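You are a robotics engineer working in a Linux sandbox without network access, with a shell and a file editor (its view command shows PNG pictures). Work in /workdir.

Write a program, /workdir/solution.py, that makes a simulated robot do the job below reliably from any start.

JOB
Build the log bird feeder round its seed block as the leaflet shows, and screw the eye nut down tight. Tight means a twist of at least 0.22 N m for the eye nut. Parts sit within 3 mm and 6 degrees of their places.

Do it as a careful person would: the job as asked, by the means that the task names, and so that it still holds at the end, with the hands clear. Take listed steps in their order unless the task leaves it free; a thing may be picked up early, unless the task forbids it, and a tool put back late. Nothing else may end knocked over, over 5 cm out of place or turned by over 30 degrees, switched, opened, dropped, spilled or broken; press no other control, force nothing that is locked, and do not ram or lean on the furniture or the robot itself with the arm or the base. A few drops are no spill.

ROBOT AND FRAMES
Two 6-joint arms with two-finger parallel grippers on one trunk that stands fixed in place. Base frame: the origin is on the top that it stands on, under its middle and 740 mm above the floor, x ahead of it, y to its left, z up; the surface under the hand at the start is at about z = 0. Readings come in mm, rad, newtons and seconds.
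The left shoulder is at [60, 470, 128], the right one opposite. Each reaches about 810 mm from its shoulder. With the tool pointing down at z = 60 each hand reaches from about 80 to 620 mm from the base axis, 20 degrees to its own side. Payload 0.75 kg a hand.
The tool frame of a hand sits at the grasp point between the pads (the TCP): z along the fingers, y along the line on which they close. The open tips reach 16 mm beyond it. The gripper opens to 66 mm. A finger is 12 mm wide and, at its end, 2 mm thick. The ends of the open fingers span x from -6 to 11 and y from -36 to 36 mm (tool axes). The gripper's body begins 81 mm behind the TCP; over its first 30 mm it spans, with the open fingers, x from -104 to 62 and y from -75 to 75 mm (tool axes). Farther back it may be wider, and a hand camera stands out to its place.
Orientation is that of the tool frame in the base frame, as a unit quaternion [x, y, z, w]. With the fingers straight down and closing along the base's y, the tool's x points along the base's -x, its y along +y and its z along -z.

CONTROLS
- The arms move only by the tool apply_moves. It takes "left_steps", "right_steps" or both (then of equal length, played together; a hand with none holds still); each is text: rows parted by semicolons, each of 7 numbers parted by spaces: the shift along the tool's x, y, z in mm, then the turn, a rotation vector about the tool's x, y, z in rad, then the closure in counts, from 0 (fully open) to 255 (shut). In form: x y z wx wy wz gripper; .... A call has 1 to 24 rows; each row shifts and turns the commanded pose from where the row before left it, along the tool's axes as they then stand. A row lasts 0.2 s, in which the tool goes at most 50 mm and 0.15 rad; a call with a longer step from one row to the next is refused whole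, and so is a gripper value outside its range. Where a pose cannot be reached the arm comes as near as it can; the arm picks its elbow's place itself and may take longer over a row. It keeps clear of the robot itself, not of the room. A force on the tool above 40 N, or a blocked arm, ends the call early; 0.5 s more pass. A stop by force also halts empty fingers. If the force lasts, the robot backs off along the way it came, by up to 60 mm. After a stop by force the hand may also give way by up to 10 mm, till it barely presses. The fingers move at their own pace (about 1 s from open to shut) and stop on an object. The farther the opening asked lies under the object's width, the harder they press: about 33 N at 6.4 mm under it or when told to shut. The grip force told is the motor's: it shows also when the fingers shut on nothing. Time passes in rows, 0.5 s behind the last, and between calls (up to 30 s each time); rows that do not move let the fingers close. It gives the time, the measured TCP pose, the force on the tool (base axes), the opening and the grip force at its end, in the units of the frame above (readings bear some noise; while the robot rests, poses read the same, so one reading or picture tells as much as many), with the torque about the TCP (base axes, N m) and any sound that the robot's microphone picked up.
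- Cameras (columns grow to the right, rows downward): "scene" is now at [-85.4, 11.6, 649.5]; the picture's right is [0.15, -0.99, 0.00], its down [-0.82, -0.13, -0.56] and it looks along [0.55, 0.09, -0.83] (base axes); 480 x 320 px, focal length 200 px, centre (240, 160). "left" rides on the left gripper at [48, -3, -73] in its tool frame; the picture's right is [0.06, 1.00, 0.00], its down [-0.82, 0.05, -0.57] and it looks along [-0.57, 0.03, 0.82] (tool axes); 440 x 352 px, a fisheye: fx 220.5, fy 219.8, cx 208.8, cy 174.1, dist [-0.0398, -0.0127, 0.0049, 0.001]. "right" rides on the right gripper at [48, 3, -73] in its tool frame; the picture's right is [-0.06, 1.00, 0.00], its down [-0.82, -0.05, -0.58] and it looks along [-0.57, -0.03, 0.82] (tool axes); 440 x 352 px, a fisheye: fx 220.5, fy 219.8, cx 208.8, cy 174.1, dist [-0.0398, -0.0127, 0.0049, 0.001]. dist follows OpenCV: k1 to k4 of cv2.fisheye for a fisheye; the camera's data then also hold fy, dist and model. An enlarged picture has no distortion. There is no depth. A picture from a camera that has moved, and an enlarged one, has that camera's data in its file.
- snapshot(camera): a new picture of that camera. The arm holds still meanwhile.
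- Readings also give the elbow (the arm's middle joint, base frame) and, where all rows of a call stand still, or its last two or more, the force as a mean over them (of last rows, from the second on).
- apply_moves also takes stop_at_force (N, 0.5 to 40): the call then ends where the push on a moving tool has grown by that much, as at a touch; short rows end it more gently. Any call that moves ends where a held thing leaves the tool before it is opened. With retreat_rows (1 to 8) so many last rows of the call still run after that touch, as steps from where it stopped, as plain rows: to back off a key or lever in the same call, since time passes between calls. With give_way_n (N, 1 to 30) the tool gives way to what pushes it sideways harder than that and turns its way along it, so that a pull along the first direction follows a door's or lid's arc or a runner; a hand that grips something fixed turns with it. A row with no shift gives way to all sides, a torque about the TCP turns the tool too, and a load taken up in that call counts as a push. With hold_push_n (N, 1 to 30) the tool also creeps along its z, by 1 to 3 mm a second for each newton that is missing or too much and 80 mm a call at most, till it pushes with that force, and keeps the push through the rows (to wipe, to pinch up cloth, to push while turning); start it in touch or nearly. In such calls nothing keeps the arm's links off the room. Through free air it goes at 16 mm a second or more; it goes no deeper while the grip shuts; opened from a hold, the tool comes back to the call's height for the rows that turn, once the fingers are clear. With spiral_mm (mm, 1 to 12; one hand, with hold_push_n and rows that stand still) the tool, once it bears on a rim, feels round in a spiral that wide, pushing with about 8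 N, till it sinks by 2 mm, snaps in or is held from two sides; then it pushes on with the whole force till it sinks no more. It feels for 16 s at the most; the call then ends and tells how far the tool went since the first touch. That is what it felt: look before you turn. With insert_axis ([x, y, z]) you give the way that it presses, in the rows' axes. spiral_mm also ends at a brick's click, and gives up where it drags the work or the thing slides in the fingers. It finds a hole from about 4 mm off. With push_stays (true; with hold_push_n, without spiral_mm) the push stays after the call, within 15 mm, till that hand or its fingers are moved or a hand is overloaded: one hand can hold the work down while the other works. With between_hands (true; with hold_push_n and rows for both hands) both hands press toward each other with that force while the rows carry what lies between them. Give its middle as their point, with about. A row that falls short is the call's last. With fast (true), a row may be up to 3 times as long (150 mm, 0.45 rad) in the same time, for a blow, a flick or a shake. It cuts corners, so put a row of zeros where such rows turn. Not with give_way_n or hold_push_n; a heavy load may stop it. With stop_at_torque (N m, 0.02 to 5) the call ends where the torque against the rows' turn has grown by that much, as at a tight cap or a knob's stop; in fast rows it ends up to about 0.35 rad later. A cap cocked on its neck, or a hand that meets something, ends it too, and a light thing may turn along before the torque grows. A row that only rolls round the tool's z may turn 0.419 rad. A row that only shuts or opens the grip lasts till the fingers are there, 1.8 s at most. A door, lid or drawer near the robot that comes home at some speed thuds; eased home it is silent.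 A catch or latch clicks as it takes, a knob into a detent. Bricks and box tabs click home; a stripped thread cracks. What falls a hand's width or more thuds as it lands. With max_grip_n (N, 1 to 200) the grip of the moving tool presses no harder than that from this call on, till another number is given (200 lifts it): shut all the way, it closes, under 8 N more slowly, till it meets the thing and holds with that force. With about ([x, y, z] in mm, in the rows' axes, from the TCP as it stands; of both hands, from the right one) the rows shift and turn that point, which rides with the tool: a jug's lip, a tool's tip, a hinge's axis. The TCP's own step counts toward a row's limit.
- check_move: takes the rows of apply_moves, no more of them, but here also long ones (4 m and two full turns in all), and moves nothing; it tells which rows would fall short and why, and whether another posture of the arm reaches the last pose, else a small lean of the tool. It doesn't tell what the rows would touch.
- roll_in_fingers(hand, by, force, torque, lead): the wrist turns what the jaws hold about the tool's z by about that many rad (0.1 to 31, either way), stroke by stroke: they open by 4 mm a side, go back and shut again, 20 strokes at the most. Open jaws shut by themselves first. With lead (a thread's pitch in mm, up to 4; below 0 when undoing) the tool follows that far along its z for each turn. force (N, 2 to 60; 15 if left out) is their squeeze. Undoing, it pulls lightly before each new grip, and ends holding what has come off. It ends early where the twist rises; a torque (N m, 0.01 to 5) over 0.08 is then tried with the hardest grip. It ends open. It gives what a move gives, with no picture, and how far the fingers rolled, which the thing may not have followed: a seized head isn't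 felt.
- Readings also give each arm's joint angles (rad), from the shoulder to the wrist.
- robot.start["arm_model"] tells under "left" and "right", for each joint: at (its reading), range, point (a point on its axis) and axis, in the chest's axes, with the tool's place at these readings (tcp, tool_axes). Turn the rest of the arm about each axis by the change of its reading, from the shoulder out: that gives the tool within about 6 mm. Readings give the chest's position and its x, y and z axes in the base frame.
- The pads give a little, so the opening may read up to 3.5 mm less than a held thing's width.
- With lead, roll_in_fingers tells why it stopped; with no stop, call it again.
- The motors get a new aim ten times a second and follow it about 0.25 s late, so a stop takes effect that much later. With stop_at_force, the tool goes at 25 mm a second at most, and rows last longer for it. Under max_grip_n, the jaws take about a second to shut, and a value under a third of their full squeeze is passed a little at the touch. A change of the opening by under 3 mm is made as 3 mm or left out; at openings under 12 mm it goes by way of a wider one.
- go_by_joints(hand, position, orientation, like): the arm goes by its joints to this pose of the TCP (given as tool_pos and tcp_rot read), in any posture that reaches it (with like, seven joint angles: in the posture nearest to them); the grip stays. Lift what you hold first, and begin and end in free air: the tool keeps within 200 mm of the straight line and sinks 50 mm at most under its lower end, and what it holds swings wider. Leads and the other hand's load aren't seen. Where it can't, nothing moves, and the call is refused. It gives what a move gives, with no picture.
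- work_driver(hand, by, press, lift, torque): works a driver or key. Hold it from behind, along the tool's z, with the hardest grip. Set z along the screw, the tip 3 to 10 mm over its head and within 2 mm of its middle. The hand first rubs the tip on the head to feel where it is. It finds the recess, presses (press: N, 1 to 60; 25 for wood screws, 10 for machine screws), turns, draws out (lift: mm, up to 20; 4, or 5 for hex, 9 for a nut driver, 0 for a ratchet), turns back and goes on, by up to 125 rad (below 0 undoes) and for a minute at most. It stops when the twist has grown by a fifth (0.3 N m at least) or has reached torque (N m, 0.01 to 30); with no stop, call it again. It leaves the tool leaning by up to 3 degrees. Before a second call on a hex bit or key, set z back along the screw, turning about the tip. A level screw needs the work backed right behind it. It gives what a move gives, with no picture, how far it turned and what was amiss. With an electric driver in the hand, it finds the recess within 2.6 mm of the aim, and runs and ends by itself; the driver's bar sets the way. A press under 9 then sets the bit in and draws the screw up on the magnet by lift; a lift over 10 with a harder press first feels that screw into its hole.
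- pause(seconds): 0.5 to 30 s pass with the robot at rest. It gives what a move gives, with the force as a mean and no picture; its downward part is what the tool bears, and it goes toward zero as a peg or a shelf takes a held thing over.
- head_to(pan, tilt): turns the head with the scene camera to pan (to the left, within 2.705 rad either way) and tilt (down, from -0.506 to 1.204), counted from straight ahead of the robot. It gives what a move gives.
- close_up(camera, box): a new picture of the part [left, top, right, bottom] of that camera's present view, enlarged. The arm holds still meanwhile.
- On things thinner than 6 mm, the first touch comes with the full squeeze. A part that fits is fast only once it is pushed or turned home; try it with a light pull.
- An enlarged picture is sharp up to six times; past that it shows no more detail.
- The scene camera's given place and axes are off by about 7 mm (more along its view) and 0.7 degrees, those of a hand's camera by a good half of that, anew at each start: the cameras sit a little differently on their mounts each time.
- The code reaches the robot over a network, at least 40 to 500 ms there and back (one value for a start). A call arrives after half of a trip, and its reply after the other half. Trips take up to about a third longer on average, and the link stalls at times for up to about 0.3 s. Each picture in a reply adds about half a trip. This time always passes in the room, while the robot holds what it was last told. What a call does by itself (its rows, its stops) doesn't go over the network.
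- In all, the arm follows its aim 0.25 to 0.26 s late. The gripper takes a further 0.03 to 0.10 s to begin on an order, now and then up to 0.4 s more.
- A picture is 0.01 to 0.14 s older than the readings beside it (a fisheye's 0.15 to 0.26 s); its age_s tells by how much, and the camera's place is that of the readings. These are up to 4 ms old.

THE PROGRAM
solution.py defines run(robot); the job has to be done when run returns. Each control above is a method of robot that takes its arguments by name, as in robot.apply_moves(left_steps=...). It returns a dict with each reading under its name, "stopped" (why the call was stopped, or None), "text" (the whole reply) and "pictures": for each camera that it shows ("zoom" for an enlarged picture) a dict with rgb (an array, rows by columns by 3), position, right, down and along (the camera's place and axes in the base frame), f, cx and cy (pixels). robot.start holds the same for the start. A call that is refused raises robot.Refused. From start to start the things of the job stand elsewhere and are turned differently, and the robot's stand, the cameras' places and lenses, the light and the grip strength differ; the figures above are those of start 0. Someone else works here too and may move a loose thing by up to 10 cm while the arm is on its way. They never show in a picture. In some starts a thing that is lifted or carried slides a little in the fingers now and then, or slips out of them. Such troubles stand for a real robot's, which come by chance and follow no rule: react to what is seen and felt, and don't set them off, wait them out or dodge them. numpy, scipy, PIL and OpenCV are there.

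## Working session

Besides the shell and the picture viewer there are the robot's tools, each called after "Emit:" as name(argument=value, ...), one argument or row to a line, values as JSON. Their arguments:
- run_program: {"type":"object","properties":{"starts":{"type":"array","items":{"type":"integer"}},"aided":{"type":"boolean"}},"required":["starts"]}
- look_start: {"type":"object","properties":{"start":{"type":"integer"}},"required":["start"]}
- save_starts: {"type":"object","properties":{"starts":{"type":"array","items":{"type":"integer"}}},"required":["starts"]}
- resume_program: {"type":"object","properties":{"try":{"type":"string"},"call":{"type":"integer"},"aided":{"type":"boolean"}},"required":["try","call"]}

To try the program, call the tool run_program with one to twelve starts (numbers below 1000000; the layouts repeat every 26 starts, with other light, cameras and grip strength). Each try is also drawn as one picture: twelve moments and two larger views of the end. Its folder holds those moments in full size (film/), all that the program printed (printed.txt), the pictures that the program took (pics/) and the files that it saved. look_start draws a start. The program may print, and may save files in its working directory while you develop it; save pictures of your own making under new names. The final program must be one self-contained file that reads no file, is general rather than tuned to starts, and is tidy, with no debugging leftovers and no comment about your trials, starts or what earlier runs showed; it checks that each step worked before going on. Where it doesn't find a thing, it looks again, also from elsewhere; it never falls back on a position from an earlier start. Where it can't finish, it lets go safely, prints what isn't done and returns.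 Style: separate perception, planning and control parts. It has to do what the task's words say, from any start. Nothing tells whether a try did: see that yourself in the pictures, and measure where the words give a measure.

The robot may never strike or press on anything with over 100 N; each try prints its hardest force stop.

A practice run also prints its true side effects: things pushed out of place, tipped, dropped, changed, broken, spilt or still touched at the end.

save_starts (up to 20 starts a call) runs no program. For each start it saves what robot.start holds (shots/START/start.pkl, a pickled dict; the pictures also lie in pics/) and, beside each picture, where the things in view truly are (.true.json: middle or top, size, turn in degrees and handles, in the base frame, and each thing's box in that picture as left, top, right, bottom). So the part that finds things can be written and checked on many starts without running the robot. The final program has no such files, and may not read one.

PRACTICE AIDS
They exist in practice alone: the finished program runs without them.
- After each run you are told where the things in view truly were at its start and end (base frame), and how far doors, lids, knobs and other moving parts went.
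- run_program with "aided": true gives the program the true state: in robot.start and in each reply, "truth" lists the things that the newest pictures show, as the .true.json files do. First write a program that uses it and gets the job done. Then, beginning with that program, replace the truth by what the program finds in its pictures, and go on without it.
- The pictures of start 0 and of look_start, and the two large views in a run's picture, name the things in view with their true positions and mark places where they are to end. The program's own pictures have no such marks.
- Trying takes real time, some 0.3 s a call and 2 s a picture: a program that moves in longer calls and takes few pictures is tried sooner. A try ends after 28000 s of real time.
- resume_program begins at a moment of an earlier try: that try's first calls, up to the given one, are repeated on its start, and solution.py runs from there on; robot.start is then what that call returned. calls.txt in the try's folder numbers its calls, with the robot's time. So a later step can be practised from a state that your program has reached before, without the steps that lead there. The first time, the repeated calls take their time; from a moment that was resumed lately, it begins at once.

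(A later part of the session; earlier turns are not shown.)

View /workdir/m.png

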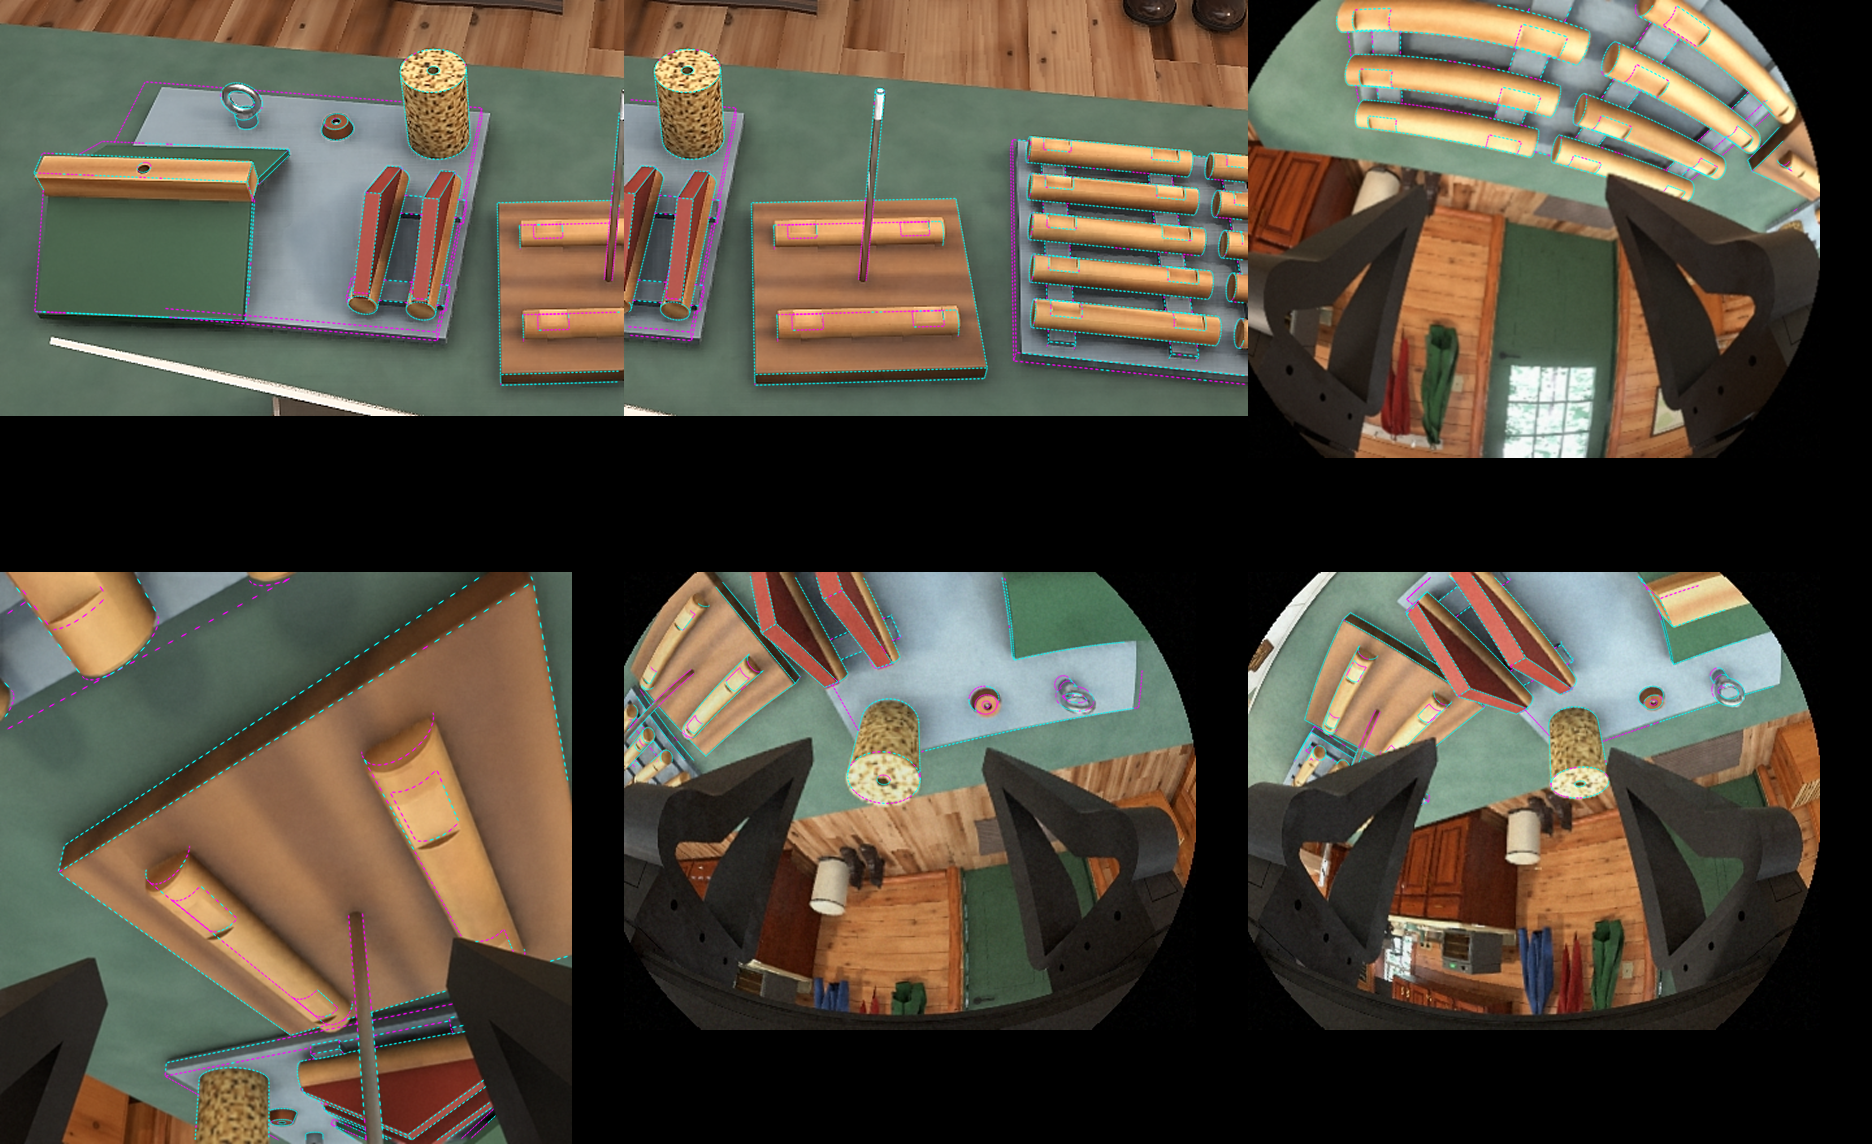

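```bash
cd /workdir && ls -la . src exp runs
```

```text
.:
total 339144
drwxr-xr-x  8 agent agent      4096 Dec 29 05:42 .
drwxr-xr-x 22 root  root       4096 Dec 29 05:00 ..
-rw-r--r--  1 agent agent       332 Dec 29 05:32 build.py
-rw-r--r--  1 agent agent      1619 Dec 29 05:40 dev.py
-rw-r--r--  1 agent agent      3176 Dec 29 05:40 dimfit.py
drwxr-xr-x  2 agent agent      4096 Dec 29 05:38 exp
-rw-r--r--  1 agent agent 337401516 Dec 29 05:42 groups.pkl
-rw-r--r--  1 agent agent      2983 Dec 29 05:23 kin.py
-rw-r--r--  1 agent agent   2506485 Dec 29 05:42 m.png
-rw-r--r--  1 agent agent   2440007 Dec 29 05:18 m0.png
-rw-r--r--  1 agent agent   2455124 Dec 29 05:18 m1.png
-rw-r--r--  1 agent agent   2185209 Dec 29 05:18 m2.png
-rw-r--r--  1 agent agent       536 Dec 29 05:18 mont.py
drwxr-xr-x  2 agent agent      4096 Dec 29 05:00 pics
-rw-r--r--  1 agent agent    167465 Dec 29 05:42 recs.pkl
drwxr-xr-x 15 agent agent      4096 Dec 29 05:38 runs
drwxr-xr-x 28 agent agent      4096 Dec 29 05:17 shots
-rw-r--r--  1 agent agent     30369 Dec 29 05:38 solution.py
drwxr-xr-x  2 agent agent      4096 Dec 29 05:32 src
drwxr-xr-x  3 agent agent      4096 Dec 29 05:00 start0
-rw-r--r--  1 agent agent       766 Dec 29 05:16 summ.py
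-rw-r--r--  1 agent agent      1013 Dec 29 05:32 t1.py
-rw-r--r--  1 agent agent      1378 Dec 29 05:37 t2.py
-rw-r--r--  1 agent agent      1957 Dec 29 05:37 t3.py
-rw-r--r--  1 agent agent      1245 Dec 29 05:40 t4.py
-rw-r--r--  1 agent agent      2352 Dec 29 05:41 t5.py

exp:
total 20
drwxr-xr-x 2 agent agent 4096 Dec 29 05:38 .
drwxr-xr-x 8 agent agent 4096 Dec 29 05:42 ..
-rw-r--r-- 1 agent agent 1485 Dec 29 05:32 e1.py
-rw-r--r-- 1 agent agent  645 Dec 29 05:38 e2.py
-rw-r--r-- 1 agent agent 1241 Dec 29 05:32 simple.py

runs:
total 60
drwxr-xr-x 15 agent agent 4096 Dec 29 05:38 .
drwxr-xr-x  8 agent agent 4096 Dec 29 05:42 ..
drwxr-xr-x  3 agent agent 4096 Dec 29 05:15 002_start1
drwxr-xr-x  4 agent agent 4096 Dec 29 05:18 004_start1
drwxr-xr-x  4 agent agent 4096 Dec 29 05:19 005_start0
drwxr-xr-x  4 agent agent 4096 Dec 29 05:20 006_start0
drwxr-xr-x  4 agent agent 4096 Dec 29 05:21 007_start0
drwxr-xr-x  4 agent agent 4096 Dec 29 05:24 008_start1
drwxr-xr-x  4 agent agent 4096 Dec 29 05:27 009_start1
drwxr-xr-x  4 agent agent 4096 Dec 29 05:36 010_start1
drwxr-xr-x  4 agent agent 4096 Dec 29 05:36 010_start27
drwxr-xr-x  4 agent agent 4096 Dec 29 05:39 011_start1
drwxr-xr-x  4 agent agent 4096 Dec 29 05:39 011_start20
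drwxr-xr-x  4 agent agent 4096 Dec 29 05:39 011_start27
drwxr-xr-x  4 agent agent 4096 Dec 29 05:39 011_start53

src:
total 48
drwxr-xr-x 2 agent agent  4096 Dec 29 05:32 .
drwxr-xr-x 8 agent agent  4096 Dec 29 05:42 ..
-rw-r--r-- 1 agent agent  9102 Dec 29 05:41 a_geometry.py
-rw-r--r-- 1 agent agent  6949 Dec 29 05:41 b_shapes.py
-rw-r--r-- 1 agent agent 15717 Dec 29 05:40 c_vision.py
-rw-r--r-- 1 agent agent  3484 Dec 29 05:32 f_kinematics.py
```

```bash
cd /workdir && cat src/a_geometry.py src/b_shapes.py
```

```text
"""Build the log bird feeder round its seed block and screw the eye nut tight.

The file has five parts: geometry and part shapes, perception (fitting the shapes to
pictures), planning (grasps, reach, free paths), control (moving the arms) and the job.
Lengths are in mm; a pose is a 4 x 4 matrix.
"""
import itertools

import cv2
import numpy as np
from scipy.spatial import ConvexHull, cKDTree
from scipy.spatial.transform import Rotation

# ======================================================================================
# Geometry
# ======================================================================================

X, Y, Z = np.eye(3)
DEG = np.pi / 180


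def unit(v):
    v = np.asarray(v, float)
    return v / np.maximum(np.linalg.norm(v, axis=-1, keepdims=True), 1e-12)


def rotation(vector):
    return cv2.Rodrigues(np.asarray(vector, float))[0]


def rotvec(matrix):
    return Rotation.from_matrix(matrix[:3, :3]).as_rotvec()


def pose(position=(0, 0, 0), axes=None):
    out = np.eye(4)
    out[:3, 3] = position
    if axes is not None:
        out[:3, :3] = axes
    return out


def shift(x=0.0, y=0.0, z=0.0):
    return pose((x, y, z))


def turn(axis, degrees):
    return pose(axes=rotation(np.asarray(axis, float) * degrees * DEG))


def inverse(p):
    return pose(-p[:3, :3].T @ p[:3, 3], p[:3, :3].T)


def carry(p, points):
    """The points, given in the frame of pose p, in p's parent frame."""
    return np.asarray(points, float) @ p[:3, :3].T + p[:3, 3]


def nudge(p, twist):
    """Pose p shifted by twist[:3] and turned by twist[3:] about its own origin."""
    return pose(p[:3, 3] + twist[:3], rotation(twist[3:]) @ p[:3, :3])


def offset(p, origin):
    """The twist that nudges pose origin onto pose p."""
    return np.concatenate([p[:3, 3] - origin[:3, 3], rotvec(p[:3, :3] @ origin[:3, :3].T)])


def apart(p, q):
    """Distance in mm and angle in degrees between two poses."""
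    twist = offset(p, q)
    return np.linalg.norm(twist[:3]), np.linalg.norm(twist[3:]) / DEG


def axes_from(z, x):
    """Right-handed axes with the given z, and their x as near as can be to the given one."""
    z = unit(z)
    x = unit(np.asarray(x, float) - z * np.dot(x, z))
    return np.column_stack([x, np.cross(z, x), z])


def tilt_of(direction):
    """The angle in degrees between a direction and straight up."""
    return np.arccos(np.clip(unit(direction)[2], -1, 1)) / DEG


def heading(direction):
    return np.arctan2(direction[1], direction[0]) / DEG


def wrapped(degrees, period=360.0):
    return (degrees + period / 2) % period - period / 2


class Solid:
    """A convex piece of one material: the hull of some corner points."""

    def __init__(self, corners, material):
        hull = ConvexHull(corners)
        self.material = material
        self.corners = hull.points[hull.vertices]
        self.triangles = hull.points[hull.simplices]
        self.triangle_normals = hull.equations[:, :3]
        _, first = np.unique(np.round(hull.equations, 4) + 0.0, axis=0, return_index=True)
        self.planes = hull.equations[first]
        self.low, self.high = hull.min_bound, hull.max_bound
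        self.edges = []
        for a, others in enumerate(hull.neighbors):
            for k, b in enumerate(others):
                normals = hull.equations[[a, b], :3]
                if a < b and normals[0] @ normals[1] < 0.9999:
                    self.edges.append((*hull.points[np.delete(hull.simplices[a], k)], *normals))

    def depth(self, points):
        """How far the points lie inside (negative outside)."""
        return -(points @ self.planes[:, :3].T + self.planes[:, 3]).max(axis=1)

    def entry(self, eye, rays):
        """For each ray from the eye, the multiple of it at which it enters (inf: it misses)."""
        gap = -(self.planes[:, :3] @ eye + self.planes[:, 3])
        rate = rays @ self.planes[:, :3].T
        rate[np.abs(rate) < 1e-9] = 1e-9
        reach = gap / rate
        enter = np.where(rate < 0, reach, 0).max(axis=1)
        leave = np.where(rate > 0, reach, np.inf).min(axis=1)
        return np.where(enter < leave, enter, np.inf)


class Shape:
    """A union of solids, sampled for its visible edges and for its skin."""

    def __init__(self, solids, marks=(), step=3.0, creases=True):
        self.solids = solids
        self.corners = np.vstack([s.corners for s in solids])
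        self.low, self.high = self.corners.min(axis=0), self.corners.max(axis=0)
        self._sample_edges(marks, step)
        self._sample_skin(step)
        self.sharp &= creases

    def _covered(self, points, own):
        inside = np.zeros(len(points), bool)
        for solid in self.solids:
            if solid is not own:
                inside |= solid.depth(points) > 0
        return inside

    def _sample_edges(self, marks, step):
        """Each sample: point, tangent, the two face normals, its length and its material."""
        blocks = []
        for solid in [*self.solids, None]:
            rows = []
            for a, b, n1, n2 in (solid.edges if solid else marks):
                length = np.linalg.norm(b - a)
                count = max(1, int(round(length / step)))
                for t in (np.arange(count) + 0.5) / count:
                    rows.append([*(a + t * (b - a)), *unit(b - a), *n1, *n2, length / count,
                                 solid.material if solid else ANY])
            if rows:
                rows = np.array(rows)
                point, n1, n2 = rows[:, 0:3], rows[:, 6:9], rows[:, 9:12]
                if solid:
                    rows = rows[~self._covered(point + 0.3 * n1 - 0.1 * n2, solid)
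                                & ~self._covered(point + 0.3 * n2 - 0.1 * n1, solid)]
                blocks.append(rows)
        rows = np.vstack(blocks)
        self.points, self.tangents = rows[:, 0:3], rows[:, 3:6]
        self.normals = rows[:, 6:9], rows[:, 9:12]
        self.lengths, self.materials = rows[:, 12], rows[:, 13].astype(int)
        self.sharp = (np.sum(rows[:, 6:9] * rows[:, 9:12], axis=1) < 0.8) | (self.materials == ANY)

    def _sample_skin(self, step):
        random = np.random.default_rng(0)
        blocks = []
        for solid in self.solids:
            a, b, c = solid.triangles.transpose(1, 0, 2)
            area = np.linalg.norm(np.cross(b - a, c - a), axis=1) / 2
            pick = random.choice(len(area), int(4 * area.sum() / step ** 2) + 8, p=area / area.sum())
            points = np.einsum('nk,nkj->nj', random.dirichlet([1, 1, 1], len(pick)), solid.triangles[pick])
            normals = solid.triangle_normals[pick]
            rows = np.column_stack([points, normals, np.full(len(pick), solid.material)])
            blocks.append(rows[~self._covered(points + 0.3 * normals, solid)])
        rows = np.vstack(blocks)
        rows = rows[np.sort(np.unique(np.floor(rows[:, :3] / step), axis=0, return_index=True)[1])]
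        rows = random.permutation(rows)
        self.skin, self.skin_normals, self.skin_materials = rows[:, :3], rows[:, 3:6], rows[:, 6].astype(int)

    def outline(self, eye):
        """Indices of the edge samples that face the eye, and which of them are silhouette."""
        toward = eye - self.points
        front = [np.sum(toward * n, axis=1) > 0 for n in self.normals]
        rim = front[0] != front[1]
        index = np.flatnonzero(rim | (self.sharp & front[0]))
        return index, rim[index]

    def entry(self, eye, rays):
        """The multiple of each ray at which it first meets the shape, and the material there."""
        nearest = np.full(len(rays), np.inf)
        material = np.full(len(rays), ANY)
        safe = np.where(np.abs(rays) < 1e-9, 1e-9, rays)

        def through_box(box, among):
            a, b = (box.low - eye) / safe[among], (box.high - eye) / safe[among]
            leave = np.maximum(a, b).min(axis=1)
            return among[(np.minimum(a, b).max(axis=1) <= leave) & (leave > 0)]

        near = through_box(self, np.arange(len(rays)))
        for solid in self.solids if len(near) else ():
            index = through_box(solid, near)
            if len(index):
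                reach = solid.entry(eye, rays[index])
                closer = reach < nearest[index]
                nearest[index[closer]], material[index[closer]] = reach[closer], solid.material
        return nearest, material


def block(low, high):
    return np.array(list(itertools.product(*zip(low, high))), float)


def circle(radius, count=32):
    angle = (np.arange(count) + 0.5) * 2 * np.pi / count
    return radius * np.column_stack([np.cos(angle), np.sin(angle)])


def extrude(section, axis, start, end):
    """Corners of a prism: a 2-D section in the other two axes, drawn along one axis."""
    return np.vstack([np.insert(np.asarray(section, float), axis, at, axis=1) for at in (start, end)])


def rim_marks(radius, height, facing):
    """The rim of a round hole in a level face, as edges."""
    ring = np.insert(circle(radius, 20), 2, height, axis=1)
    return [(a, b, facing * Z, facing * Z) for a, b in zip(ring, np.roll(ring, 1, axis=0))]


# ======================================================================================
# The shapes of the parts
# ======================================================================================

WOOD, BOARD, RED, COPPER, SEED, ROOFING, STEEL, TRAY, MAT, PAPER, BLACK, ANY = range(12)

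DIM = dict(log_r=11.0, log_half=67.5, notch_at=45.0, notch_half=11.5, flat=8.25,
           floor_half=85.0, floor_top=14.0, sill_z=14.0, rod_r=3.0, rod_top=206.0, thread_z=186.0,
           seed_r=27.0, seed_half=37.5, seed_bore=5.0,
           gable_t=6.0, gable_half=66.0, gable_eave=13.0, gable_top=50.5,
           ridge_w=10.0, ridge_half=80.0, ridge_h=20.0, roof_half=80.0, roof_w=88.0, roof_drop=74.0, roof_t=5.0,
           roof_z=19.0, roof_hole=5.0,
           collar_r0=14.0, collar_r1=10.0, collar_h=9.0, collar_bore=3.7,
           boss_r=9.0, boss_h=11.0, ring_r=14.5, ring_t=3.5, ring_z=26.0,
           tray_top=11.0, rail_top=17.7, rack_x=115.0, rack_y=154.0, rack_rail_x=107.0, rail_half=10.0,
           tray_x=125.0, tray_y=154.0, tray_rail_x=-50.0, tray_rail_y=-120.0, tray_rail_half=38.0,
           leaf_half=210.0, leaf_back=95.0, leaf_top=265.0, leaf_t=4.0,
           tip_z=16.0, tip_a=-1.7, tip_b=8.4, tip_t=1.55, fa=-17.4, fb=17.4, fi=4.35, fo=21.6)


def log_pieces(top_notches=True, lower=-np.inf):
    """Corner sets of a log along x, with a flat notch above and below near each end."""
    d = DIM
    whole = circle(d['log_r'])
    cut = []
    for a, b in zip(whole, np.roll(whole, -1, axis=0)):
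        top = d['flat'] if top_notches else np.inf
        if -d['flat'] <= a[1] <= top:
            cut.append(a)
        for level in (-d['flat'], top):
            if (a[1] - level) * (b[1] - level) < 0:
                cut.append(a + (b - a) * (level - a[1]) / (b[1] - a[1]))
    inner, outer = d['notch_at'] - d['notch_half'], d['notch_at'] + d['notch_half']
    stops = [-d['log_half'], -outer, -inner, inner, outer, d['log_half']]
    pieces = [extrude(cut if k % 2 else whole, 0, stops[k], stops[k + 1]) for k in range(5)]
    for piece in pieces:
        piece[:, 2] = np.maximum(piece[:, 2], lower)
    return pieces


def log_shape():
    return Shape([Solid(p, WOOD) for p in log_pieces()])


def gable_shape():
    d = DIM
    h = d['gable_half']
    board = extrude([(-h, 0), (h, 0), (h, d['gable_eave']), (0, d['gable_top']), (-h, d['gable_eave'])],
                    1, -d['gable_t'], d['gable_t'])
    return Shape([Solid(p, WOOD) for p in log_pieces(top_notches=False)] + [Solid(board, RED)])


def floor_shape():
    d = DIM
    h = d['floor_half']
    solids = [Solid(block((-h, -h, 0), (h, h, d['floor_top'])), BOARD),
              Solid(extrude(circle(d['rod_r'], 16), 2, d['floor_top'], d['rod_top']), STEEL)]
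    for side in (-1, 1):
        solids += [Solid(p + (0, side * d['notch_at'], d['sill_z']), WOOD)
                   for p in log_pieces(lower=d['floor_top'] - d['sill_z'] - 0.5)]
    return Shape(solids)


def seed_shape():
    d = DIM
    h = d['seed_half']
    return Shape([Solid(extrude(circle(d['seed_r'], 48), 2, -h, h), SEED)],
                 rim_marks(d['seed_bore'], h, 1) + rim_marks(d['seed_bore'], -h, -1))


def roof_shape():
    """The ridge runs along x; the origin is the middle of the hole in its top face."""
    d = DIM
    solids = [Solid(block((-d['ridge_half'], -d['ridge_w'], -d['ridge_h']), (d['ridge_half'], d['ridge_w'], 0)), WOOD)]
    inner = np.array([d['ridge_w'], -d['roof_z']])
    slope = unit(np.array([d['roof_w'], -d['roof_drop'] + 0.87 * d['roof_t']]) - inner)
    down = np.array([slope[1], -slope[0]]) * d['roof_t']
    outer = inner + slope * (d['roof_w'] - inner[0]) / slope[0]
    for side in (-1, 1):
        section = np.array([inner, outer, outer + down, inner + down]) * (side, 1)
        solids.append(Solid(extrude(section, 0, -d['roof_half'], d['roof_half']), ROOFING))
    return Shape(solids, rim_marks(d['roof_hole'], 0, 1))


def collar_shape():
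    """The origin is the middle of the wide face."""
    d = DIM
    cone = np.vstack([np.insert(circle(d['collar_r0']), 2, 0, axis=1),
                      np.insert(circle(d['collar_r1']), 2, d['collar_h'], axis=1)])
    return Shape([Solid(cone, COPPER)],
                 rim_marks(d['collar_bore'], d['collar_h'], 1) + rim_marks(d['collar_bore'], 0, -1), step=2.0)


def nut_shape():
    """The origin is the mouth of the thread; the ring stands in the x-z plane."""
    d = DIM
    solids = [Solid(extrude(circle(d['boss_r']), 2, 0, d['boss_h']), STEEL)]
    tube = np.insert(circle(d['ring_t'], 16), 2, 0, axis=1) + (d['ring_r'], 0, 0)
    cuts = [carry(shift(z=d['ring_z']) @ turn(Y, a), tube) for a in np.linspace(0, 360, 25)]
    solids += [Solid(np.vstack(pair), STEEL) for pair in zip(cuts, cuts[1:])]
    return Shape(solids, step=2.0)


def rack_shape():
    d = DIM
    solids = [Solid(block((-d['rack_x'], -d['rack_y'], 0), (d['rack_x'], d['rack_y'], d['tray_top'])), TRAY)]
    for y in (a + b * d['notch_at'] for a in (-76, 76) for b in (-1, 1)):
        solids.append(Solid(block((-d['rack_rail_x'], y - d['rail_half'], d['tray_top']),
                                  (d['rack_rail_x'], y + d['rail_half'], d['rail_top'])), TRAY))
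    return Shape(solids, step=4.0)


def tray_shape():
    d = DIM
    solids = [Solid(block((-d['tray_x'], -d['tray_y'], 0), (d['tray_x'], d['tray_y'], d['tray_top'])), TRAY)]
    y, h = d['tray_rail_y'], d['tray_rail_half']
    for x in (d['tray_rail_x'] + b * d['notch_at'] for b in (-1, 1)):
        solids.append(Solid(block((x - d['rail_half'], y - h, d['tray_top']), (x + d['rail_half'], y + h, d['rail_top'])), TRAY))
    return Shape(solids, step=4.0)


def leaflet_shape():
    """The sheet leans back from its foot line, which runs along y through the origin."""
    d = DIM
    section = [(0, 0), (-d['leaf_t'], 0), (-d['leaf_back'], d['leaf_top']), (-d['leaf_back'] - d['leaf_t'], d['leaf_top'] - 1)]
    return Shape([Solid(extrude(section, 1, -d['leaf_half'], d['leaf_half']), PAPER)], step=6.0)


def finger_sections(side):
    d = DIM
    rows = [(d['tip_z'], d['tip_a'], d['tip_b'], 0.0, d['tip_t']), (-29.0, d['fa'], d['fb'], d['fi'], d['fo']),
            (-41.0, -22.0, 29.0, 5.3, 26.0), (-56.0, -25.0, 30.0, 6.5, 28.0), (-77.0, -17.0, 22.0, 6.5, 28.0)]
    return [block((a, inner, z), (b, outer, z)) * (1, side, 1) for z, a, b, inner, outer in rows]


def fingertip_shape(side):
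    return Shape([Solid(np.vstack(finger_sections(side)[:2]), BLACK)], step=2.0, creases=False)


def finger_root_shape(side):
    sections = finger_sections(side)
    return Shape([Solid(np.vstack(pair), BLACK) for pair in zip(sections[1:], sections[2:])], step=6.0)


def palm_shape():
    boxes = [((-17, -76, -102), (23, 76, -77)), ((-35, -30, -142), (20, 30, -98)),
             ((-108, -24, -142), (-34, 24, -95)), ((-35, -35, -215), (35, 35, -140))]
    return Shape([Solid(block(*b), BLACK) for b in boxes], step=8.0)
```

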